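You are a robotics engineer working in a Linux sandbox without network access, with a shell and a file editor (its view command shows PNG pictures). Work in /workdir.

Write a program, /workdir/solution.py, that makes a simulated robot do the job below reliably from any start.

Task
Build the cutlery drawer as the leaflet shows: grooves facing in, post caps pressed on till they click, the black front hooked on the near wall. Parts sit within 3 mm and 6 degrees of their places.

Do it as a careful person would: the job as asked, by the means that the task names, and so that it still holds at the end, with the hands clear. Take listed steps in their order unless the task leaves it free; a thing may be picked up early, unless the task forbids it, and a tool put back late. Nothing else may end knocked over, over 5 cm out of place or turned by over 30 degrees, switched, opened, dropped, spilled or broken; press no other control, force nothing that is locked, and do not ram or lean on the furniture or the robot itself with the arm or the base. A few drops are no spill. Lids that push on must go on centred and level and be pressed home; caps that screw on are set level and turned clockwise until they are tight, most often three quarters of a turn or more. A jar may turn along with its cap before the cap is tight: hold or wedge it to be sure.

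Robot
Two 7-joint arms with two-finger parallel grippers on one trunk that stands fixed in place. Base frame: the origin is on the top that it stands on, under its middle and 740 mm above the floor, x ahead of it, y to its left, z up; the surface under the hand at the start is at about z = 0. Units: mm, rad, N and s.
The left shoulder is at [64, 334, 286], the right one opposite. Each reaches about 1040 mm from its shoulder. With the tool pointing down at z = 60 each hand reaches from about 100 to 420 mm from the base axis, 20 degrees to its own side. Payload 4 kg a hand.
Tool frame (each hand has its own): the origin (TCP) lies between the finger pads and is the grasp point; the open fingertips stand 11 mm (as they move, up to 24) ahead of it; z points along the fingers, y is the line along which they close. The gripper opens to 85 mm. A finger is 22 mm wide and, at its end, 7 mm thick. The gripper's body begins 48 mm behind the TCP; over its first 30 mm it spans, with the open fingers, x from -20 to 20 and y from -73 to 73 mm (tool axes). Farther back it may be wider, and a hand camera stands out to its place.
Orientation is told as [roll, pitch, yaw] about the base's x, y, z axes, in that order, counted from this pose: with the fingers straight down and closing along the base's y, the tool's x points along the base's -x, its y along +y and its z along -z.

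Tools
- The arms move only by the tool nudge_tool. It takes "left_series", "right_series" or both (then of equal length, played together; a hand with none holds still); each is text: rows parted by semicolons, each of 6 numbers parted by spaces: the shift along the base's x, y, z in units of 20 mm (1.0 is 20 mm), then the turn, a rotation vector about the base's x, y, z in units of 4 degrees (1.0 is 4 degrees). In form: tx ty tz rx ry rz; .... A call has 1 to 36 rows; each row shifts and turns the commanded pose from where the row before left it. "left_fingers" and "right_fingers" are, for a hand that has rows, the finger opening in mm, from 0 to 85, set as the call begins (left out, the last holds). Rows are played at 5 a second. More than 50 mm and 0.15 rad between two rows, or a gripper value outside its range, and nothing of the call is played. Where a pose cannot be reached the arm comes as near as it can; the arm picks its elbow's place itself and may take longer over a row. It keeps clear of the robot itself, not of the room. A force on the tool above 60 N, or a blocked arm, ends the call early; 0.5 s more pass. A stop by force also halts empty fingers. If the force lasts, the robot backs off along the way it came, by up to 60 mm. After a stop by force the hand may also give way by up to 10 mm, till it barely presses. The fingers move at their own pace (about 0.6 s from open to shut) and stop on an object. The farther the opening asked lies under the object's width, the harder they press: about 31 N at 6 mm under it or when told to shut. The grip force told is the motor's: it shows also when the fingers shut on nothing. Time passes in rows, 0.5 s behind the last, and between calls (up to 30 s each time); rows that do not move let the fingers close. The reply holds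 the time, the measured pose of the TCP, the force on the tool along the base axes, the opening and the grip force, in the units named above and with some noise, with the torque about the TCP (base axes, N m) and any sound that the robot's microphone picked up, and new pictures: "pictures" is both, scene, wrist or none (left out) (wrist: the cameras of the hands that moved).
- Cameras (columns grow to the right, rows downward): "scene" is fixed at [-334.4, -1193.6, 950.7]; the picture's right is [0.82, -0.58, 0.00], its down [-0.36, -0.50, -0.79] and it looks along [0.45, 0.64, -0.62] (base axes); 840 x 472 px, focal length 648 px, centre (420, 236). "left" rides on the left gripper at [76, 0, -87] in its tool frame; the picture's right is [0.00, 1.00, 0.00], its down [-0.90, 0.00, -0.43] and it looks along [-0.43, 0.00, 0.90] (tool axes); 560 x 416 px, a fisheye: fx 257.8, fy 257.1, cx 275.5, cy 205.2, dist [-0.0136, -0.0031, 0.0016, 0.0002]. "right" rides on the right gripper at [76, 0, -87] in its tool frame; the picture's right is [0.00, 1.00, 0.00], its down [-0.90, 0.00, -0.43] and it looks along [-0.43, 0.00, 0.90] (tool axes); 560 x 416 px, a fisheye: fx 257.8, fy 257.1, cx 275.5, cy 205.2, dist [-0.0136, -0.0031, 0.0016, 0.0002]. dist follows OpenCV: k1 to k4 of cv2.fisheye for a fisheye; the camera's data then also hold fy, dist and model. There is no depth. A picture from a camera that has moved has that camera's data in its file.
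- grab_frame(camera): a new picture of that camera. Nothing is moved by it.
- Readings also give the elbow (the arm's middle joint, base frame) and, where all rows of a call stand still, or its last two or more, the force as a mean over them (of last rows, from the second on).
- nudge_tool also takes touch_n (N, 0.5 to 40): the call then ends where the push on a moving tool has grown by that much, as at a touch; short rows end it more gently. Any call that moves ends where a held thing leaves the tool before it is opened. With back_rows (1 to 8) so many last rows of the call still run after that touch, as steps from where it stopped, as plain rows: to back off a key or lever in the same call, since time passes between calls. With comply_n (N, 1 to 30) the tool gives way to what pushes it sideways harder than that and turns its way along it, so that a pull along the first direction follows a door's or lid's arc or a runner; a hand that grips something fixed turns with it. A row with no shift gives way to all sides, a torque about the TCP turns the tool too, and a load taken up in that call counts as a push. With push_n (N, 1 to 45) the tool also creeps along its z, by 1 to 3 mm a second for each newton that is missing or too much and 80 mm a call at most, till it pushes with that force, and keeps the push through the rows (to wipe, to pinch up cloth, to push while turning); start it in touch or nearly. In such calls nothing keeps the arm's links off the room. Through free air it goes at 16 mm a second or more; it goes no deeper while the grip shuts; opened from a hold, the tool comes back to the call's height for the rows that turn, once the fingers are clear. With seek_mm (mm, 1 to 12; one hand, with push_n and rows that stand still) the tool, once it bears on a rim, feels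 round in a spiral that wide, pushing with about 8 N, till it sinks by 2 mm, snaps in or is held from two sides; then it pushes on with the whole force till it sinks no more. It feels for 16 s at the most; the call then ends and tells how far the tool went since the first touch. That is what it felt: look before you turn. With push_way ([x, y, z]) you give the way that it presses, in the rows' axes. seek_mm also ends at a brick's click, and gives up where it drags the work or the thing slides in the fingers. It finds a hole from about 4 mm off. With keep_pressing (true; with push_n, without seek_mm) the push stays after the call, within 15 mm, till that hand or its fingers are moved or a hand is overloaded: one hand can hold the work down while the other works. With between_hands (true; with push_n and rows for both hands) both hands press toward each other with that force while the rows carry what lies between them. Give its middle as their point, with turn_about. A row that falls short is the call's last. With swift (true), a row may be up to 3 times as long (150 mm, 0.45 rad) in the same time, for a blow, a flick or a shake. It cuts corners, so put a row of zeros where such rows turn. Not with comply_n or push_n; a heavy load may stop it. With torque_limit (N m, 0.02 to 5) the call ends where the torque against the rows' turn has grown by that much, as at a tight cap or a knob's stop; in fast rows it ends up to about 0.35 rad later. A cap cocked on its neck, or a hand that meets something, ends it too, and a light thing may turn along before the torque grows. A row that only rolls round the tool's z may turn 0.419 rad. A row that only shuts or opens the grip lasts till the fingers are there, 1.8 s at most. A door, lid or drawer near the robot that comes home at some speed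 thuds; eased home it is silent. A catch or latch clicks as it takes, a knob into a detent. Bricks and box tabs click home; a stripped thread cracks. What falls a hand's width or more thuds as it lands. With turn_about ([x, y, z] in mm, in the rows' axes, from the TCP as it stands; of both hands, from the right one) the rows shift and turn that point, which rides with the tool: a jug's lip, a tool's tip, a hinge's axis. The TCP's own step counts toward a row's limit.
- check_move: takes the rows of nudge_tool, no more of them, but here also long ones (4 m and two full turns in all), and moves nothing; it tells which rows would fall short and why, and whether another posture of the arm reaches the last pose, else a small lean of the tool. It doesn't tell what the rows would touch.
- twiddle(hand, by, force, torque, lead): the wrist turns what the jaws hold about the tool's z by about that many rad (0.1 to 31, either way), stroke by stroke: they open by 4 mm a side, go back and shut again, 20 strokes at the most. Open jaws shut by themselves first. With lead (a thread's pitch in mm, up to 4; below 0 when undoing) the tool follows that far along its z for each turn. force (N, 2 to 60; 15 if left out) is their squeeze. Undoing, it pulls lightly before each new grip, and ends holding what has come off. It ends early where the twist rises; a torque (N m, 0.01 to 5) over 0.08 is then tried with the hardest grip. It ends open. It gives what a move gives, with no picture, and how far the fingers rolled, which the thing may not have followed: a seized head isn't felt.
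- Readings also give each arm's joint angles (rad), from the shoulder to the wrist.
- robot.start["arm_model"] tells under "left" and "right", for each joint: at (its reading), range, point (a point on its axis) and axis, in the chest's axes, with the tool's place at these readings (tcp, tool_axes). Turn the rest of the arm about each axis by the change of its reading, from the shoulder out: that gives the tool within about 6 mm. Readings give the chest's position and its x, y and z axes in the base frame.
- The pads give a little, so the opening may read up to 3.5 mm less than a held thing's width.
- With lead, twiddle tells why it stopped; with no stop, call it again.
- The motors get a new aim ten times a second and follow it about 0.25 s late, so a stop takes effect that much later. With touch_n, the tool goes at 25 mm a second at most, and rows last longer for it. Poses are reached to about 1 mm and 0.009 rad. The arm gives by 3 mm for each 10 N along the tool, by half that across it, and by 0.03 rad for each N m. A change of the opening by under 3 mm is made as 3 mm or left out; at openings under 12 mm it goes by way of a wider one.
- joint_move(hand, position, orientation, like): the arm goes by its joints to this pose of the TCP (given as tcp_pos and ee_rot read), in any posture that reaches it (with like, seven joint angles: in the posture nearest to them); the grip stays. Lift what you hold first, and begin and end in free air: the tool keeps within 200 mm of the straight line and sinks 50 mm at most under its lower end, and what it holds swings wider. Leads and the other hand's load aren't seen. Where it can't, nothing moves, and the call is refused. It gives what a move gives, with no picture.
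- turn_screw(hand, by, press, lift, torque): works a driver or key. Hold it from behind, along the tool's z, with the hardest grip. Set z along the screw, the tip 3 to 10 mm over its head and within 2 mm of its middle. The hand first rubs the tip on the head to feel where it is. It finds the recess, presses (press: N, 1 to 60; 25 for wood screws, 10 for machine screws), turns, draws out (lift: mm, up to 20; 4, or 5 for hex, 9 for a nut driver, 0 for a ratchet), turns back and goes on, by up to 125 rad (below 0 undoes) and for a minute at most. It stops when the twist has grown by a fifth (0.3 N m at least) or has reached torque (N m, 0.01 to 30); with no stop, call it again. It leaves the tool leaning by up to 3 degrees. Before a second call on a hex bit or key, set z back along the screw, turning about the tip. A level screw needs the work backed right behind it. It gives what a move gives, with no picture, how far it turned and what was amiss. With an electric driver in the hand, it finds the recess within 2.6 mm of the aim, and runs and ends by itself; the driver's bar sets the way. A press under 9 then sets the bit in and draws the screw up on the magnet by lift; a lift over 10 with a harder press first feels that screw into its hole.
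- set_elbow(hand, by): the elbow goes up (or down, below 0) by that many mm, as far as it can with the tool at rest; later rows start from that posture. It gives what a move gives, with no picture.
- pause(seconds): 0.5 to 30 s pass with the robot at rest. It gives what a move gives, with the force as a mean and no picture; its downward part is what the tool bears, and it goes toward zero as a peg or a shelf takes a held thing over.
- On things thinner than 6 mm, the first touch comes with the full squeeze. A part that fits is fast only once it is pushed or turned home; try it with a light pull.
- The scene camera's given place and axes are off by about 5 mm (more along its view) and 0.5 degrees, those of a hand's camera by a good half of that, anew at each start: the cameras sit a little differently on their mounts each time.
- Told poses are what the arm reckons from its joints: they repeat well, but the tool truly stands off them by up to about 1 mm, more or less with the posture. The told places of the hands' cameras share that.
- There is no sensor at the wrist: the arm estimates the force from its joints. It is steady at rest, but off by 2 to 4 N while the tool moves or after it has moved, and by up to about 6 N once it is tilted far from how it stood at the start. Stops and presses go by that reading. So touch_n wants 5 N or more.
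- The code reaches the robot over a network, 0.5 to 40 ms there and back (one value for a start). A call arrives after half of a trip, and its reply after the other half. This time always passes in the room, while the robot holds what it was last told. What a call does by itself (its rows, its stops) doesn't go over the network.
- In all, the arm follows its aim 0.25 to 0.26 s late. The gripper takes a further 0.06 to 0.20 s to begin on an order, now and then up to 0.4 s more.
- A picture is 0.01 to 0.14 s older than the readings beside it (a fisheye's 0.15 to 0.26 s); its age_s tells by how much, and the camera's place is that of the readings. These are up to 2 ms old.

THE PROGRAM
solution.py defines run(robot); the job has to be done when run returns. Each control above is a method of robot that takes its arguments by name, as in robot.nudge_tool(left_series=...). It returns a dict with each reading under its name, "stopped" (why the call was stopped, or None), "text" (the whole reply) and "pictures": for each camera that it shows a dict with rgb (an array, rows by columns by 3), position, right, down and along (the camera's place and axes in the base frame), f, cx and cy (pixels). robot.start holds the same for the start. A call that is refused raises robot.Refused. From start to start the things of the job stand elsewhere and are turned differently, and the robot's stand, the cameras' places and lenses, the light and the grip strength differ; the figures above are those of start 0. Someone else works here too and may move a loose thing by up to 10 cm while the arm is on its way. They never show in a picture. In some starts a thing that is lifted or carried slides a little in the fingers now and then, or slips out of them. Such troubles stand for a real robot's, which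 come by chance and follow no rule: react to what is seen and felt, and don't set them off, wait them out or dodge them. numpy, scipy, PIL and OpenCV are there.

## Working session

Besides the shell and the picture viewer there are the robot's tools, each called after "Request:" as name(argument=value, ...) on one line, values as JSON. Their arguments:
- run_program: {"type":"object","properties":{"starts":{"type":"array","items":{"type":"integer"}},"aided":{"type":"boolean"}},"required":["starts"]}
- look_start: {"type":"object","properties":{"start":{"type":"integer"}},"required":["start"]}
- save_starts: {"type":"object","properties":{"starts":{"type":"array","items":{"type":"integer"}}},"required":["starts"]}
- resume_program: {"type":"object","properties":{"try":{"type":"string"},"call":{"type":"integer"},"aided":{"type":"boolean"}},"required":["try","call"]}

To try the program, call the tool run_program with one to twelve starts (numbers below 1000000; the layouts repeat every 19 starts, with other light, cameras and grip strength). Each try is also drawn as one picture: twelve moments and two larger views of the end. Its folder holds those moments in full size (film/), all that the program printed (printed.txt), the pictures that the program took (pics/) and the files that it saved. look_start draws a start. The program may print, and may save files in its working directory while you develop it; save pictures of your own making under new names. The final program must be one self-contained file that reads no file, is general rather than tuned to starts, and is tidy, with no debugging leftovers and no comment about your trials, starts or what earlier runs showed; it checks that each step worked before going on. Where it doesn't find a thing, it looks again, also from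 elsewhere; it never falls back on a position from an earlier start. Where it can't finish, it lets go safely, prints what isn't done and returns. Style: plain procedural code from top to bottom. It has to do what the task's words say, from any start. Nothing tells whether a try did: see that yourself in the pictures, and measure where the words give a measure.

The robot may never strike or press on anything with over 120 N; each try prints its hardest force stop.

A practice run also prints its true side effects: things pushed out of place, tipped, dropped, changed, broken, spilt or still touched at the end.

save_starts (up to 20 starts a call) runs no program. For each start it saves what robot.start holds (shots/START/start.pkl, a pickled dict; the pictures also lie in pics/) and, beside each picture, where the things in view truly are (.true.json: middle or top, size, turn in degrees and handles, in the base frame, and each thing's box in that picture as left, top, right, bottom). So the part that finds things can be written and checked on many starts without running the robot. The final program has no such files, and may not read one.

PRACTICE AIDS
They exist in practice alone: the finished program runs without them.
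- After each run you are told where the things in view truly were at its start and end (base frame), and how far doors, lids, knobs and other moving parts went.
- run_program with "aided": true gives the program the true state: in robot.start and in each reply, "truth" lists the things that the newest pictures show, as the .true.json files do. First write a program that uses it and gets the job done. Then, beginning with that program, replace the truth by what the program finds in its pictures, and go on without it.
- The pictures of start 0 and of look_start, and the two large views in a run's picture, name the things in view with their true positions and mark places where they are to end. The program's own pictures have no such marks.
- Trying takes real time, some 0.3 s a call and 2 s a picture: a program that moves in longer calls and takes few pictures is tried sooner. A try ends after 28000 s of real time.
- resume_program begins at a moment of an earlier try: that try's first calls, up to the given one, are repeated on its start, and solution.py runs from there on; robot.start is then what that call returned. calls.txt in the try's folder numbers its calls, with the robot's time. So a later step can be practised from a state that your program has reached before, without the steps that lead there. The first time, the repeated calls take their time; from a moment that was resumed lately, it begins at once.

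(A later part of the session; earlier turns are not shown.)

```bash
cd /workdir && cat src/10_shapes.py src/20_vision.py
```

```text
"""Builds the cutlery drawer in the leaflet's order.

Each part is found with the hand cameras, measured again from close by, gripped,
measured in the fingers, eased into its place and then checked there.
Units are mm, rad and N. Poses are 4 x 4 matrices in the robot's base frame.
"""
import itertools
from contextlib import suppress
from dataclasses import dataclass, replace
from functools import cache
from types import SimpleNamespace

import cv2
import numpy as np
from scipy.ndimage import gaussian_filter1d, minimum_filter1d
from scipy.optimize import linear_sum_assignment
from scipy.spatial import cKDTree
from scipy.spatial.transform import Rotation

HANDS = ("left", "right")
DEG = np.pi / 180
cell = SimpleNamespace()  # what is known of the robot and the things, filled in by run()


class Trouble(Exception):
    """A step did not work out."""


class Lost(Trouble):
    """A part is not where it was thought to be."""


# ---------------------------------------------------------------- poses

def pose(x=0.0, y=0.0, z=0.0, rx=0.0, ry=0.0, rz=0.0):
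    """A shift and a rotation vector as a pose."""
    matrix = np.eye(4)
    matrix[:3, :3] = cv2.Rodrigues(np.array([rx, ry, rz], float))[0]
    matrix[:3, 3] = x, y, z
    return matrix


def unpose(matrix):
    return np.r_[matrix[:3, 3], Rotation.from_matrix(matrix[:3, :3]).as_rotvec()]


def between(first, second):
    """The second pose in the axes of the first."""
    return np.linalg.inv(first) @ second


def apply(matrix, points):
    return np.asarray(points, float) @ matrix[:3, :3].T + matrix[:3, 3]


def raised(matrix, by):
    return pose(z=by) @ matrix


def backed(tool, by):
    return tool @ pose(z=-by)


def at_height(matrix, z):
    return raised(matrix, z - matrix[2, 3])


def heading(matrix):
    return np.arctan2(matrix[1, 0], matrix[0, 0])


def wrap(angle):
    return (angle + np.pi) % (2 * np.pi) - np.pi


def lean_of(matrix):
    """The angle of a pose's z from the vertical."""
    return np.arccos(np.clip(matrix[2, 2], -1, 1))


def unit(vectors):
    return vectors / (np.linalg.norm(vectors, axis=-1, keepdims=True) + 1e-12)


DOWN = pose(rx=np.pi)  # fingers down, the camera on the +x side
HALF_TURN = pose(rz=np.pi)


# ---------------------------------------------------------------- shapes
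# A shape is a set of boxes (x0, x1, y0, y1, z0, z1) with points along its edges. A part's
# x runs along it, its grooves or hooks face +y and its origin is the middle of its foot.

@dataclass(eq=False)
class Shape:
    name: str
    colour: str
    size: np.ndarray
    boxes: np.ndarray
    edges: np.ndarray
    bulk: np.ndarray  # its boxes and what else of it a hand has to keep clear of
    cuts: tuple = ()


@dataclass(eq=False)
class Part:
    form: Shape
    at: np.ndarray
    score: float = 0.0


def inside(boxes, points, margin=0.0):
    points = points[:, None]
    return ((points > boxes[:, 0::2] - margin) & (points < boxes[:, 1::2] + margin)).all(2).any(1)


def shape(name, colour, size, boxes, spacing=3.0, extras=()):
    """Each edge point has a tangent and the normals of the two faces that meet there."""
    boxes, axes, rows = np.array(boxes, float), np.eye(3), []
    for box, along in itertools.product(boxes, range(3)):
        a, b = (along + 1) % 3, (along + 2) % 3
        start, end = box[2 * along:2 * along + 2]
        count = max(3, int((end - start) / spacing))
        for side_a, side_b in itertools.product((0, 1), repeat=2):
            corner = axes[a] * box[2 * a + side_a] + axes[b] * box[2 * b + side_b]
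            for t in np.linspace(start, end, count + 2)[1:-1]:
                rows.append([corner + axes[along] * t, axes[along],
                             axes[a] * (2 * side_a - 1), axes[b] * (2 * side_b - 1)])
    rows = np.array(rows)
    point, first, second = rows[:, 0], 0.2 * rows[:, 2], 0.2 * rows[:, 3]
    covered = inside(boxes, point + first - second) | inside(boxes, point - first + second)
    return Shape(name, colour, np.array(size, float), boxes, rows[~covered], np.vstack([boxes, *extras]))


def spans(length, cuts):
    """The stretches of a board that its 7 mm cuts leave."""
    ends = [-length / 2] + [c + side for c in cuts for side in (-3.5, 3.5)] + [length / 2]
    return list(zip(ends[0::2], ends[1::2]))


def wall_shape(name, length, grooves):
    boxes = [(-length / 2, length / 2, -5, 1, 0, 60)]
    boxes += [(a, b, 1, 5, 0, 60) for a, b in spans(length, grooves)]
    wall = shape(name, "pale", (length, 10, 60), boxes)
    wall.cuts = grooves
    return wall


def divider_shape(name, length, notches, whole, notched):
    boxes = [(-length / 2, length / 2, -3, 3, *whole)]
    boxes += [(a, b, -3, 3, *notched) for a, b in spans(length, notches)]
    return shape(name, "brown", (length, 6, 42), boxes)


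def rails_shape(form):
    """The stretch of a rack's two rails in which a part of this form stands."""
    gauge, reach = 40 if form.size[0] > 200 else 50, 22 + 1.5 * form.size[1]
    return shape("rails", "pale", (2 * gauge + 20, 2 * reach, RAIL - RACK),
                 [(x - 10, x + 10, -reach, reach, -RACK, RAIL - RACK) for x in (-gauge, gauge)], 20.0)


def bin_shape():
    boxes = [(-39.5, 39.5, y, y + 3, 0, 56) for y in (-27.5, 24.5)]
    boxes += [(x, x + 3, -24.5, 24.5, 0, 56) for x in (-39.5, 36.5)]
    tub = shape("bin", "teal", (79, 55, 56), boxes + [(-36.5, 36.5, -24.5, 24.5, 0, 2)], 2.0)
    points = tub.edges[:, 0]
    tub.edges = tub.edges[(np.abs(points[:, :2]) < (33, 21)).any(1) & (points[:, 2] > 50)]  # all but its rim is rounded
    return tub


def ring(centre, radius, up):
    """Edge points round the top (up = 1) or the foot (up = -1) of a cylinder."""
    angles = np.linspace(0, 2 * np.pi, int(3.3 * radius), endpoint=False)
    out = np.c_[np.cos(angles), np.sin(angles), 0 * angles]
    return np.array([[centre + radius * o, (-o[1], o[0], 0), o, (0, 0, up)] for o in out])


def cap_shape():
    cap = shape("post cap", "grey", (24, 24, 15), [(-8.4, 8.4, -8.4, 8.4, 0, 15)],
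                extras=[(-12, 12, -6, 6, 0, 15), (-6, 6, -12, 12, 0, 15)])
    cap.edges = np.vstack([ring((0, 0, 15), 10.6, 1), ring((0, 0, 0), 11.8, -1)])
    return cap


def at_corners(boxes):
    """Boxes given about a post, outward, at all four posts."""
    return [(*sorted(x + np.sign(x) * np.array(box[:2])), *sorted(y + np.sign(y) * np.array(box[2:4])), *box[4:])
            for (x, y), box in itertools.product(POSTS, boxes)]


def bottom_shape():
    post = [(-6, 12, -6, 12), (-12, -5.8, -12, -5.8), (5.8, 12, -12, -6), (-12, -6, 5.8, 12)]
    boxes = [(-102, 102, -142, 142, 4, FLOOR)] + at_corners([(*piece, FLOOR, RIM) for piece in post])
    pegs_and_jig = at_corners([(-6, 6, -6, 6, RIM, RIM + 8), (-13, 26, -26, 28, 0, 7)])
    bottom = shape("drawer bottom", "white", (204, 284, FLOOR), boxes, 4.0, pegs_and_jig)
    pegs = [ring((x, y, RIM + 8), 4, 1) for x, y in POSTS]
    bottom.edges = np.vstack([bottom.edges[bottom.edges[:, 0, 2] >= FLOOR], *pegs])
    return bottom


RACK, RAIL, FLOOR, RIM = 4.0, 14.0, 12.0, 72.0  # heights of the racks' slots and rails, the drawer's floor and posts
GROOVES = (-64, 0, 64)
POSTS = [(90, 130), (90, -130), (-90, 130), (-90, -130)]
BOTTOM = bottom_shape()
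LONG_WALL = wall_shape("long wall", 245, GROOVES)
SHORT_WALL = wall_shape("short wall", 165, (0,))
LONG_DIVIDER = divider_shape("long divider", 257, GROOVES, (0, 21), (21, 42))
CROSS_DIVIDER = divider_shape("cross divider", 177, (0,), (21, 42), (0, 21))
BIN = bin_shape()
CAP = cap_shape()
FRONT = shape("front", "black", (284, 16, 80), [
    (-142, 142, -8, 8, 0, 80),
    (-117, -93, 8, 30, 65, 68), (-117, -93, 27, 30, 51, 65),
    (93, 117, 8, 30, 65, 68), (93, 117, 27, 30, 51, 65)], extras=[(-65, 65, -35, -8, 35, 45)])
BOARDS = [LONG_WALL, SHORT_WALL, LONG_DIVIDER, CROSS_DIVIDER]
FORMS = BOARDS + [BIN, CAP, FRONT]
RAILS = {form: rails_shape(form) for form in BOARDS + [FRONT]}
SEATS = {  # the leaflet's steps in order, in the drawer's frame
    LONG_WALL: [pose(90, 0, FLOOR, rz=np.pi / 2), pose(-90, 0, FLOOR, rz=-np.pi / 2)],
    SHORT_WALL: [pose(0, 130, FLOOR, rz=np.pi), pose(0, -130, FLOOR)],
    LONG_DIVIDER: [pose(0, 0, FLOOR, rz=np.pi / 2)],
    CROSS_DIVIDER: [pose(0, y, FLOOR) for y in GROOVES],
    BIN: [pose(-44, 32, FLOOR), pose(44, -32, FLOOR)],
    CAP: [pose(x, y, RIM) for x, y in POSTS],
    FRONT: [pose(-111, 0, 7, rz=-np.pi / 2)]}


# ---------------------------------------------------------------- cameras

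def project(view, points):
    """Columns and rows of points in a hand camera's fisheye picture."""
    local = (points - view.camera[:3, 3]) @ view.camera[:3, :3]
    off_axis = np.hypot(local[..., 0], local[..., 1])
    angle = np.arctan2(off_axis, local[..., 2])
    scale = angle * np.polyval(view.bend, angle ** 2) / np.maximum(off_axis, 1e-9)
    return local[..., :2] * scale[..., None] * view.focal + view.centre


def sample(image, pixels):
    """The picture's values at any array of pixels."""
    flat = pixels.reshape(-1, 2).astype(np.float32)
    padded = np.resize(flat, (len(flat) // 1024 + 1, 1024, 2))
    values = cv2.remap(image, padded, None, cv2.INTER_LINEAR, borderMode=cv2.BORDER_REPLICATE)
    return values.reshape(-1, *image.shape[2:])[:len(flat)].reshape(pixels.shape[:-1] + image.shape[2:])


def finger_lead(width):
    """How far the fingertips stand ahead of the TCP at this opening."""
    return np.sqrt(57.0 ** 2 - (width / 2 - 5) ** 2) - 32.7


def hand_outline(width):
    """Boxes in the tool's frame that hide things from its camera."""
    boxes, lead, half = [(-22, 22, -42, 42, -200, -56)], finger_lead(width), width / 2
    for side in (-1, 1):
        boxes.append((-12.5, 12.5, *sorted(side * (half + np.array([-0.3, 12]))), -30, lead + 2))
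        boxes.append((-21, 21, *sorted(side * (half + np.array([-0.6, 14]))), -45, lead - 41))
        boxes.append((-21, 21, *sorted(side * np.array([min(half, 5 + half / 2) - 0.6, half + 14])), -110, -38))
        boxes.append((-10, 10, *sorted(side * np.array([half + 10, 90])), -110, lead - 47))
    return np.array(boxes, float)


def make_view(hand, picture, tool, width):
    told = np.eye(4)
    told[:3] = np.array([picture[key] for key in ("right", "down", "along", "position")]).T
    rgb = np.asarray(picture["rgb"], np.float32)
    return SimpleNamespace(
        hand=hand, rgb=rgb, maps={}, told=told, camera=told @ cell.mount[hand], tool=tool,
        outline=hand_outline(width), focal=np.array([picture["f"], picture["fy"]]),
        centre=np.array([picture["cx"], picture["cy"]]), bend=np.r_[picture["dist"][::-1], 1.0])


TINTS = {  # warmth, greenness and lightness, as logarithms against the white plate: mean, spread
    "pale": ((0.42, 0.06, 0.0), (0.22, 0.09, 0.35)),
    "brown": ((0.70, -0.045, -0.97), (0.25, 0.10, 0.47)),
    "black": ((-0.06, -0.01, -1.45), (0.26, 0.07, 0.55)),
    "grey": ((-0.04, -0.012, -0.87), (0.14, 0.05, 0.60)),
    "teal": ((-0.59, 0.27, -0.55), (0.27, 0.14, 0.65)),
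    "wood": ((0.72, 0.02, -0.7), (0.33, 0.12, 1.3)),
    "dark": ((0.05, -0.01, -1.8), (0.30, 0.09, 0.75)),
    "white": ((0.02, 0.01, -0.07), (0.13, 0.05, 0.40))}


def likeness(view, colour):
    """How much each pixel has this colour, 0 to 1."""
    if colour not in view.maps:
        red, green, blue = cv2.split(np.log(cv2.GaussianBlur(view.rgb, (0, 0), 0.7) / cell.white[view.hand] + 0.05))
        mean, spread = TINTS[colour]
        tints = np.dstack([red - blue, green - (red + blue) / 2, green])
        view.maps[colour] = np.exp(-0.5 * (((tints - mean) / spread) ** 2).sum(2)).astype(np.float32)
    return view.maps[colour]


def crossed(boxes, frame, eye, points):
    """Whether the line from each point to the eye passes through one of the boxes."""
    back = np.linalg.inv(frame)
    start = apply(back, points)[:, None]
    ray = apply(back, eye) - start + 1e-9
    hull = np.c_[boxes[:, 0::2].min(0), boxes[:, 1::2].max(0)].reshape(1, 6)
    hit = np.ones(len(points), bool)
    for group in (hull, boxes):
        first, second = ((group[:, k::2] - start[hit]) / ray[hit] for k in (0, 1))
        enter = np.maximum(np.minimum(first, second).max(2), 0)
        leave = np.minimum(np.maximum(first, second).min(2), 1)
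        hit[hit] = (enter < leave).any(1)
    return hit


def visible(view, points, things=()):
    """Whether points are in the picture, hidden neither by the hand nor by things (shape, pose)."""
    pixels = project(view, points)
    size = np.array(view.rgb.shape[1::-1])
    shown = ((pixels > 5) & (pixels < size - 6)).all(1)
    shown &= np.linalg.norm(pixels - size / 2, axis=1) < size[0] / 2 - 12
    for boxes, frame in [(view.outline, view.tool)] + [(s.boxes, at) for s, at in things]:
        shown[shown] = ~crossed(boxes, frame, view.camera[:3, 3], points[shown])
    return shown


# ---------------------------------------------------------------- fitting a shape's edges

def edges_in_view(view, form, at, others):
    """The edge points that this view should show."""
    edges = form.edges
    eye = apply(np.linalg.inv(at), view.camera[:3, 3])
    facing = np.einsum("nkj,nj->nk", edges[:, 2:], unit(eye - edges[:, 0]))
    edges = edges[(facing.max(1) > 0.15) & ((facing.min(1) < 0) | (form.colour != "teal"))]
    clear = edges[:, 0] + 0.3 * (edges[:, 2] + edges[:, 3])
    return edges[visible(view, apply(at, clear), [(form, at)] + list(others))]


def colour_steps(colours):
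    """For rows of colours a quarter pixel apart: the strength of the step at each, plain and against the grain."""
    slope = 4 * np.linalg.norm(gaussian_filter1d(colours, 2.5, axis=1, order=1), axis=2)
    return slope, slope / (3.0 + 0.03 * gaussian_filter1d(colours.mean(2), 8, axis=1))


def edge_profiles(view, form, at, edges, reach):
    """The steps across each edge point, from the inside out. A bin stands out by its lack of red."""
    pixels = project(view, apply(at, edges[:, 0]))
    along = unit(project(view, apply(at, edges[:, 0] + edges[:, 1])) - pixels)
    outward = project(view, apply(at, edges[:, 0] + (edges[:, 2] + edges[:, 3]) * (1, 1, 0))) - pixels
    across = along @ np.array([[0, 1], [-1, 0]])
    across *= np.where((across * outward).sum(1) < 0, -1, 1)[:, None]
    steps = np.arange(-4 * reach - 8, 4 * reach + 9) / 4
    grid = pixels[:, None] + steps[:, None] * across[:, None]
    colours = np.mean([sample(view.rgb, grid + k * along[:, None]) for k in (-1.5, -0.5, 0.5, 1.5)], 0)
    if form.colour == "teal":
        slope = contrast = np.maximum(gaussian_filter1d(colours / cell.white[view.hand] @ (200, 0, -200), 3, order=1), 0)
    else:
        slope, contrast = colour_steps(colours)
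    return pixels, across, slope[:, 8:-8], contrast[:, 8:-8]


def find_edges(view, form, at, edges, reach):
    """Where the picture has a step near each edge point, its direction and how sure that is."""
    pixels, across, slope, contrast = edge_profiles(view, form, at, edges, reach)
    steps = np.linspace(-reach, reach, slope.shape[1])
    peaks = (slope[:, 1:-1] >= slope[:, :-2]) & (slope[:, 1:-1] > slope[:, 2:])
    merit = peaks * (np.sqrt(contrast) * np.exp(-0.5 * (steps / reach) ** 2))[:, 1:-1]
    rows, best = np.arange(len(edges)), merit.argmax(1) + 1
    before, peak, after = (slope[rows, best + k] for k in (-1, 0, 1))
    nudge = np.clip((before - after) / (2 * (before - 2 * peak + after) - 1e-9), -1, 1) / 4
    sure = np.clip(contrast[rows, best] - 0.6, 0, 1) * peaks.any(1)
    return pixels + across * (steps[best] + nudge)[:, None], across, sure


def settle(arrange, guess, spread, reaches):
    """Moves the unknowns till the edges of the (view, shape, pose, others) that arrange gives
    for them lie on the pictures' edges. Spread says how far each may be from its guess.
    Returns them, and each edge point with whether it was found."""
    guess, spread = np.array(guess, float), np.array(spread, float)
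    values, free = guess.copy(), np.flatnonzero(spread)
    for reach in reaches:
        marks = []
        for view, form, at, others in arrange(values):
            edges = edges_in_view(view, form, at, others)
            marks.append((edges, *find_edges(view, form, at, edges, reach)))
        sure = np.concatenate([mark[3] for mark in marks])

        def misses(trial):
            return np.concatenate([((project(view, apply(at, edges[:, 0])) - found) * across).sum(1)
                                   for (view, _, at, _), (edges, found, across, _) in zip(arrange(trial), marks)])

        miss = misses(values)
        slopes = np.array([(misses(values + 0.01 * spread * np.eye(len(values))[k]) - miss) / 0.01 for k in free]).T
        step = np.zeros(len(free))
        for scale in np.geomspace(reach, reach / 5, 8):
            weight = 2 * sure / (1 + ((miss + slopes @ step) / scale) ** 2) ** 2
            weighted = slopes.T * weight
            step = -np.linalg.solve(weighted @ slopes + np.eye(len(free)),
                                    weighted @ miss + (values - guess)[free] / spread[free])
        values[free] += step * spread[free]
    found = (np.abs(misses(values)) < reach / 1.5) & (sure > 0.2)
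    return values, np.concatenate([mark[0] for mark in marks]), found
```

```bash
cd /workdir && cat src/30_search.py src/40_arms.py
```

```text
# ---------------------------------------------------------------- finding things in pictures

def level_grid(origin, counts, step):
    """Points on the level plane around the origin; rows run along its x."""
    x, y = np.meshgrid(*[(np.arange(n) - (n - 1) / 2) * step for n in counts], indexing="ij")
    return apply(origin, np.stack([x, y, 0 * x], -1))


def spot_drawer(view):
    """The score and pose of the best white plate of the drawer's size with darker bench all round."""
    white = view.rgb.min(2) / np.percentile(view.rgb.min(2), 97)
    best = (-1.0, None)
    for yaw in np.arange(-42, 43, 3) * DEG:
        points = level_grid(pose(*view.tool[:2, 3], FLOOR, rz=yaw), (150, 220), 4.0)
        shown = visible(view, points.reshape(-1, 3)).reshape(150, 220)
        plan = np.where(shown, np.minimum(sample(white, project(view, points)), 0.8), 0.4)
        sides = [np.roll(strip, side * (half - 1), axis) - np.roll(strip, side * (half + 2), axis)
                 for axis, half, strip in ((0, 25, cv2.blur(plan, (51, 3))), (1, 35, cv2.blur(plan, (3, 31))))
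                 for side in (-1, 1)]
        score = np.min(sides, 0) + np.mean(sides, 0)
        peak = np.unravel_index(score.argmax(), score.shape)
        if score[peak] > best[0]:
            best = score[peak], pose(*points[peak][:2], rz=yaw)
    return best


def plan_of(colour, views, points):
    """How much the points have this colour, judged most by the views from straight above."""
    total, weights = 0.4e-6, 1e-6  # what no view shows stays undecided
    for view in views:
        ray = view.camera[:3, 3] - points
        distance = np.linalg.norm(ray, axis=-1)
        weight = (ray[..., 2] / distance) ** 4 * (200 / distance) ** 2
        weight[weight < 0.004] = 0
        weight[weight > 0] *= visible(view, points[weight > 0])
        total, weights = total + weight * sample(likeness(view, colour), project(view, points)), weights + weight
    return (total / weights).astype(np.float32)


def top_pattern(form, yaw, step):
    """Weights that sum a plan over the form's top face, less its border and what is beyond a board's ends."""
    length, width = form.size[:2] / 2
    count = int((length + 26) / step) * 2 + 1
    x, y, _ = np.abs(level_grid(pose(rz=-yaw), (count, count), step)).transpose(2, 0, 1)
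    outside = np.hypot(x, y) - length if form is CAP else np.maximum(x - length, y - width)
    if form is BIN:
        outside = np.abs(outside + 1.5) - 1.5
    areas = [(1, np.clip(0.5 - outside / step, 0, 1)), (-1, (outside > 2) & (outside < 7))]
    if length > 5 * width:
        areas.append((-0.8, (np.abs(x - length - 14) < 10) & (y < width)))
    return sum(weight * area / area.sum() for weight, area in areas)


def spot(form, views, origin, extent, step=2.0):
    """What looks like the form in an area around the origin, each with its score."""
    points = level_grid(at_height(origin, form.size[2] + 2), [int(e / step) for e in extent], step)
    plan = plan_of(form.colour, views, points)
    yaws = [0.0] if form is CAP else np.linspace(0, np.pi, 2 * int(form.size[0] / 4), endpoint=False)
    best, best_yaw = np.full(plan.shape, -1.0), np.zeros(plan.shape)
    for yaw in yaws:
        score = cv2.filter2D(plan, -1, top_pattern(form, yaw, step), borderType=cv2.BORDER_CONSTANT)
        best_yaw[score > best] = yaw
        best = np.maximum(best, score)
    peaks = (best >= cv2.dilate(best, np.ones((9, 9)))) & (best > 0.22)
    return [Part(form, pose(*point[:2], 2, rz=heading(origin) + yaw), score)
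            for score, point, yaw in zip(best[peaks], points[peaks], best_yaw[peaks])]


def leaflet_edge(views):
    """For places along the drawer's y, how far behind its middle the white of the leaflets begins."""
    points = level_grid(at_height(cell.drawer @ pose(165), 0), (20, 330), 4.0)
    white = cv2.blur(plan_of("white", views, points), (9, 1)) > 0.35
    first = np.where(white.any(0), white.argmax(0), len(white))
    return apply(np.linalg.inv(cell.drawer), points[0])[:, 1], minimum_filter1d(125 + 4 * first, 41)


def assembly(drawer):
    """The bottom and all that is built on it, as shapes and poses."""
    return [(BOTTOM, drawer)] + [(form, drawer @ local) for form, local in cell.built]


def scenery(but=None):
    return (assembly(cell.drawer) + [(RAILS[slot.form], slot.at) for slot in cell.slots]
            + [(part.form, part.at) for part in cell.loose if part is not but])


def footing(part):
    """The height at which a part stands: in a rack's slot or on the bench."""
    in_slot = any((np.abs(between(slot.at, part.at)[:2, 3]) < (90, 8)).all() for slot in cell.slots)
    return RACK if part.form in RAILS and (in_slot or not cell.slots) else 0.0


def overlaps(part, form, at):
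    """Whether the part, seen from above, covers some of another thing."""
    length, width = part.form.size[:2] / 2
    points = apply(between(at, part.at), box_points([(-length, length, -width, width, 0, 0)], 4))
    return (np.abs(points[:, :2]) < form.size[:2] / 2 - 3 * (form is CAP)).all(1).any()


def free_seats(form):
    taken = [seat[:3, 3] for other, seat in cell.built if other is form]
    return [seat for seat in SEATS[form] if not any(np.allclose(seat[:3, 3], place) for place in taken)]


def in_stock(form):
    return [part for part in cell.loose if part.form is form]


def take_stock(views, origin, extent):
    """Adds the likeliest loose parts in an area to the stock, as many of each form as are missing."""
    wanted = [form for form in FORMS for _ in free_seats(form)[len(in_stock(form)):]]
    finds = [part for form in FORMS if form in wanted for part in spot(form, views, origin, extent)]
    for part in sorted(finds, key=lambda part: -part.score):
        taken = [(BOTTOM, cell.drawer)] + [(other.form, other.at) for other in cell.loose]
        if part.form in wanted and not any(overlaps(part, *other) for other in taken):
            wanted.remove(part.form)
            cell.loose.append(part)
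            measure(part, sorted(views, key=lambda view: np.linalg.norm(view.camera[:3, 3] - part.at[:3, 3]))[:2])


def outline_found(form, edges, found):
    """How well the outline of the form's top was found, 0 to 1."""
    top = edges[:, 0, 2] > form.size[2] - 0.1
    ends = top & (np.abs(edges[:, 0, 0]) > form.size[0] / 2 - 0.6)
    shares = [found[part].sum() / (part.sum() + 1) for part in (top, top if form is CAP else ends)]
    return np.sqrt(shares[0] * shares[1])


def faces_right(form, at, views):
    """Whether a wall's dark grooves or the front's grey hooks show on its +y side rather than on the other."""
    marks = [(x + dx, 3.2, 60) for x in form.cuts for dx in (-1.5, 0, 1.5)]
    if form is FRONT:
        marks = box_points([(x - 7, x + 7, 15, 25, 68, 68) for x in (-105, 105)], 4)
    evidence = 0.0
    for view in views:
        points = np.array([apply(at, marks), apply(at @ HALF_TURN, marks)])
        shown = visible(view, points[0]) & visible(view, points[1])
        image = likeness(view, "grey") if form is FRONT else -np.log(view.rgb[..., 1] + 5)
        this, other = sample(image, project(view, points))
        evidence += ((this - other) * shown).mean()
    return evidence > 0


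def measure(part, views):
    """Fits a standing part to the views and finds which way it faces. Returns how well it fits."""
    form, others, fits = part.form, scenery(part), []
    sided = form is FRONT or bool(form.cuts)
    for turn in (0, np.pi) if sided else (0,):
        start = at_height(part.at, footing(part)) @ pose(rz=turn)
        values, edges, found = settle(
            lambda v: [(view, form, start @ pose(*v[:3], rz=v[3]), others) for view in views],
            np.zeros(4), (5, 5, 0.2, 0 if form is CAP else 0.06), (8, 5, 3, 3) if form is BIN else (8, 5, 3, 2, 2))
        at, quality = start @ pose(*values[:3], rz=values[3]), outline_found(form, edges, found)
        fits.append(((sided and faces_right(form, at, views)) + quality + found.sum() / (len(found) + 1), quality, at))
    _, quality, part.at = max(fits, key=lambda fit: fit[0])
    return quality


def find_near(part, view):
    """Finds a part again in a close view. Returns whether it is there."""
    others = [(other.form, other.at) for other in cell.loose if other is not part] + [(BOTTOM, cell.drawer)]
    finds = [find for find in spot(part.form, [view], part.at, part.form.size[:2] + 200)
             if not any(overlaps(find, *other) for other in others)]
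    before = part.at
    for find in sorted(finds, key=lambda find: np.linalg.norm(find.at[:2, 3] - before[:2, 3]) / 300 - find.score)[:3]:
        part.at = find.at
        quality = measure(part, [view])
        trace("near", find.score, quality)
        if quality > 0.5:
            return True
    part.at = before
    return False


# ---------------------------------------------------------------- what the arms can reach

UPPER_ARM, FOREARM, WRIST = 421.0, 314.0, 309.0
CAMERA = np.array([76.0, 0.0, -87.0])  # in the tool's frame
HIGH = 330.0  # a height of the TCP that clears all that stands on the bench


def posture(hand, tool):
    """Elbow, wrist, the wrist's bend and the last joint's angle, with the elbow up."""
    shoulder, along = cell.shoulder[hand], tool[:3, 2]
    wrist = tool[:3, 3] - WRIST * along
    span = np.linalg.norm(wrist - shoulder)
    out = (wrist - shoulder) / span
    cosine = np.clip((UPPER_ARM ** 2 + span ** 2 - FOREARM ** 2) / (2 * UPPER_ARM * span), -1, 1)
    elbow = shoulder + UPPER_ARM * (out * cosine + unit((0, 0, 1) - out * out[2]) * np.sqrt(1 - cosine ** 2))
    forearm = unit(wrist - elbow) @ tool[:3, :3]
    return elbow, wrist, np.arccos(forearm[2]), np.arctan2(forearm[1], forearm[0])


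def box_points(boxes, spacing):
    grids = [np.meshgrid(*[np.linspace(box[k], box[k + 1], int((box[k + 1] - box[k]) / spacing) + 2)
                           for k in (0, 2, 4)]) for box in boxes]
    return np.concatenate([np.stack(grid, -1).reshape(-1, 3) for grid in grids])


def hand_points(width):
    """Points of the fingers and their links, in slices, and of the gripper, its camera and the wrist."""
    lead, half, elbows = finger_lead(width), width / 2, 62 + width / 10
    slices = [(11, half + 7, lead), (11, half + 8, lead - 12), (12, half + 11, lead - 24), (14, half + 15, lead - 36),
              (20, half + 33, lead - 46), (20, elbows, -58 - width / 3), (20, elbows, -95)]
    finger = np.unique(box_points([(-x, x, half, y, z, z) for x, y, z in slices], 8), axis=0)
    body = box_points([(-20, 20, -25, 25, -60, -48), (-36, 36, -36, 36, -300, -70), (55, 98, -22, 22, -125, -76),
                       (40, 82, -45, 45, -200, -155)], 24)
    return np.concatenate([finger, finger * (1, -1, 1), body])


def strain(hand, tool, points):
    """0 for an easy pose, more towards the arm's limits, and infinite where the arm cannot
    take it or would bring the points (in the tool's frame) near the robot or the leaflets."""
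    elbow, wrist, bend, twist = posture(hand, tool)
    span = np.linalg.norm(wrist - cell.shoulder[hand])
    if not (252 < span < 727 and 0.25 < bend < 1.9):
        return np.inf
    points = apply(tool, points)
    from_mast = np.linalg.norm(np.linspace(elbow, wrist, 6)[:, :2], axis=1).min()
    for other, shoulder in cell.shoulder.items():
        room = np.where(points[:, 2] < 120, 54, 66 if other == hand else 80)
        if (np.linalg.norm(points[:, :2] - shoulder[:2], axis=1) < room).any():
            return np.inf
    if (np.linalg.norm(points[:, :2], axis=1) < 55).any() or from_mast < 100:
        return np.inf  # the mast between the arms
    if cell.drawer is not None:
        local = apply(np.linalg.inv(cell.drawer), points)
        room = np.interp(local[:, 1], *cell.leaflets) + np.minimum(0.45 * local[:, 2], 60)
        if ((local[:, 2] < 285) & (local[:, 0] > room)).any():
            return np.inf  # the leaflets that stand behind the drawer
    return np.maximum([(285 - span) / 30, (span - 600) / 100, (abs(twist) - 2.3) * 3, (160 - from_mast) / 25], 0).sum()


def apart(tree, points, gap):
    return tree is None or np.isinf(tree.query(points, distance_upper_bound=gap)[0]).all()


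def easy(hand, tool, points):
    """The strain of a pose to stop at: the last joint must be off its stop there."""
    return strain(hand, tool, points) if abs(posture(hand, tool)[3]) < 2.8 else np.inf


def yaw_and_lean(tool):
    """Splits the tool's orientation into a turn about the vertical and a lean from it."""
    x, y, z, w = Rotation.from_matrix(tool[:3, :3] @ DOWN[:3, :3]).as_quat()
    yaw = 2 * np.arctan2(z, w)
    return yaw, unpose(pose(rz=-yaw) @ tool @ DOWN)[3:]


def leg(start, end, turns):
    """Poses on the straight way to the end, one for each row, with so many extra full turns."""
    (yaw, lean), (end_yaw, end_lean) = yaw_and_lean(start), yaw_and_lean(end)
    turn = wrap(end_yaw - yaw) + 2 * np.pi * turns
    shift = end[:3, 3] - start[:3, 3]
    rows = int(max(np.linalg.norm(shift) / 42, np.hypot(turn, np.linalg.norm(end_lean - lean)) / 0.13)) + 1
    return [pose(*(start[:3, 3] + t * shift), rz=yaw + t * turn) @ pose(0, 0, 0, *(lean + t * (end_lean - lean))) @ DOWN
            for t in np.arange(1, rows + 1) / rows]


def occupied(hand, fingers=None):
    """Points of the hand, opened as it is or wider, and of its load."""
    points = hand_points(max(opening(hand), fingers or 0))[::3]
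    if cell.load and cell.load.hand == hand:
        points = np.concatenate([points, apply(cell.load.held, box_points(cell.load.form.boxes, 30))])
    return points


def route(hand, stops, points, beside):
    """A way through the stops that keeps clear, also of the points beside, and keeps the last joint in range, or None."""
    way = [cell.aim[hand]]
    joint = cell.reading[hand + "_joint angles"][6] * cell.twist_sign[hand]
    for stop in stops:
        if stop is not stops[-1] and min(np.abs(stop - other).max() for other in (way[-1], stops[-1])) < 1e-6:
            continue
        for turns in (0, 1, -1):
            poses = leg(way[-1], stop, turns)
            twists = np.unwrap([posture(hand, p)[3] for p in [way[-1]] + poses])
            twists += 2 * np.pi * np.round((joint - twists[0]) / (2 * np.pi))
            if np.abs(twists[1:]).max() < max(2.95, abs(twists[0]) + 0.02):
                break
        else:
            return None
        if not all(np.isfinite(strain(hand, p, points)) and apart(beside, apply(p, points), 25) for p in poses[:-1]):
            return None
        way, joint = way + poses, twists[-1]
    return way[1:]


# ---------------------------------------------------------------- moving

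def measured(hand):
    tool = pose(*cell.reading[hand + "_tcp_pos"])
    tool[:3, :3] = Rotation.from_euler("xyz", cell.reading[hand + "_ee_rot"]).as_matrix() @ np.diag([-1, 1, -1])
    return tool


def opening(hand):
    return cell.reading[hand + "_width"]


def force(hand):
    return np.array(cell.reading[hand + "_ft_force"])


def command(control, **arguments):
    """Calls one of the robot's controls and notes its readings."""
    try:
        reply = getattr(cell.robot, control)(**arguments)
    except cell.robot.Refused as refusal:
        raise Trouble("a move was refused (%s)" % refusal) from None
    cell.reading.update({key: value for key, value in reply.items() if key != "pictures"})
    return reply


def play(hand, poses, fingers=None, **options):
    """Moves the hand's aim through the poses. Returns why it was stopped, or None."""
    if fingers is not None:
        options[hand + "_fingers"] = float(fingers)
    poses = steps(cell.aim[hand], poses[0], 48) + list(poses[1:])
    for first in range(0, len(poses), 36):
        way = [cell.aim[hand]] + poses[first:first + 36]
        rows = [np.r_[(b[:3, 3] - a[:3, 3]) / 20, unpose(b @ np.linalg.inv(a))[3:] / (4 * DEG)]
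                for a, b in zip(way, way[1:])]
        options[hand + "_series"] = "; ".join(" ".join("%.5f" % value for value in row) for row in rows)
        stopped = command("nudge_tool", **options)["stopped"]
        cell.aim[hand] = way[-1]
        if stopped:
            cell.aim[hand] = measured(hand)
            return stopped
    return None


def anchor(hand):
    """In free air: brings the reckoned aim to within the arm's smallest step of where the hand is."""
    tool, limit = measured(hand), np.repeat([0.35, 0.003], 3)
    cell.aim[hand] = tool @ pose(*np.clip(unpose(between(tool, cell.aim[hand])), -limit, limit))


def steps(start, end, length):
    """Poses on a short straight way, so many mm apart."""
    change = unpose(between(start, end))
    count = int(max(np.linalg.norm(change[:3]) / length, np.linalg.norm(change[3:]) / 0.14)) + 1
    return [start @ pose(*(change * k / count)) for k in range(1, count + 1)]


def glide(hand, tool, length=25.0, fingers=None, **options):
    return play(hand, steps(cell.aim[hand], tool, length), fingers, **options)


def park_pose(hand):
    side = np.sign(cell.shoulder[hand][1])
    return pose(*(cell.shoulder[hand][:2] + (180, 270 * side)), HIGH, rz=side) @ DOWN


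def detours(hand, tool, points):
    """Stops on the way to a pose: up, across and down; first straight and low, then round and high."""
    here, base = cell.aim[hand], cell.shoulder[hand][:2]
    level = 108 - min(apply(p, points)[:, 2].min() - p[2, 3] for p in (here, tool))
    outward = unit((here[:2, 3] + tool[:2, 3]) / 2 - base)
    hubs = [] if cell.drawer is None else [cell.drawer[:2, 3]]
    for height in (level, level + 70, max(HIGH, level + 205)):
        start, end = (at_height(p, max(p[2, 3], height)) for p in (here, tool))
        for hub in [None] + hubs + [base + 330 * outward, base + 480 * outward]:
            yield [start] + ([] if hub is None else [pose(*(hub - p[:2, 3])) @ p for p in (start, end)]) + [end, tool]
    chance = np.random.default_rng(0)
    for _ in range(300):
        start, end = (at_height(p, max(p[2, 3], level)) for p in (here, tool))
        hubs = [pose(*(p[:2, 3] + chance.normal(0, 130, 2)), level + chance.uniform(0, 220),
                     rz=heading(p) + chance.normal(0, 0.8)) @ DOWN for p in (here, tool)]
        if all(np.isfinite(strain(hand, hub, points)) for hub in hubs):
            yield [start] + hubs + [end, tool]


def raise_elbow(hand):
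    """Brings the elbow back up where it has sunk to one side."""
    sunk = posture(hand, measured(hand))[0] - cell.reading[hand + "_elbow"]
    if np.linalg.norm(sunk) > 60 and sunk[2] > 8:
        trace("elbow", np.round(sunk))
        with suppress(Trouble):
            command("set_elbow", hand=hand, by=300)
        anchor(hand)


def travel(hand, tool, fingers=None, alone=True):
    """Takes the hand through free air to a pose. If it is to be alone, the other hand is parked first."""
    other = HANDS[hand == "left"]
    if alone and not cell.parked[other]:
        park(other, alone=False)
    beside = None if alone else cKDTree(apply(measured(other), occupied(other)))
    points = occupied(hand, fingers)
    way = next(filter(None, (route(hand, stops, points, beside) for stops in detours(hand, tool, points))), None)
    if way is None:
        raise Trouble("the %s hand finds no clear way" % hand)
    cell.parked[hand] = False
    for stretch in np.array_split(way, len(way) // 11 + 1):
        raise_elbow(hand)
        stopped = play(hand, stretch, fingers)
        miss = unpose(between(stretch[-1], measured(hand)))
        if stopped:
            break
    anchor(hand)
    if stopped or np.linalg.norm(miss[:3]) > 5 or np.linalg.norm(miss[3:]) > 0.04:
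        raise Trouble("the %s hand did not get there (%s)" % (hand, stopped or "it fell short"))


def park(hand, alone=True):
    travel(hand, park_pose(hand), alone=alone)
    cell.parked[hand] = True


def look(hand):
    """A picture from the hand's camera, with the hand at rest."""
    reply = command("nudge_tool", **{hand + "_series": "0 0 0 0 0 0"}, pictures="wrist")
    return make_view(hand, reply["pictures"][hand], measured(hand), opening(hand))


def wake(robot):
    """Takes in the robot's state and lifts both hands clear."""
    model = robot.start["arm_model"]
    cell.robot, cell.reading, cell.drawer, cell.leaflets = robot, dict(robot.start), None, ([0], [125])
    cell.built, cell.loose, cell.slots, cell.shunned, cell.searched = [], [], [], [], []
    cell.white, cell.load, cell.astray = {}, None, None  # astray: where a part was last known that may have fallen
    chest = np.array(robot.start["chest position"])
    cell.shoulder = {h: chest + (*model[h]["point"][0][:2], model[h]["point"][1][2]) for h in HANDS}
    cell.twist_sign = {h: -np.sign(np.dot(model[h]["axis"][6], model[h]["tool_axes"][2])) for h in HANDS}
    cell.mount = {h: np.eye(4) for h in HANDS}
    cell.drawer_for = {}  # the drawer's pose as each arm reckons it
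    cell.aim = {h: measured(h) for h in HANDS}
    cell.parked = {h: True for h in HANDS}
    for hand in HANDS:
        glide(hand, at_height(cell.aim[hand], max(HIGH, cell.aim[hand][2, 3])))
```

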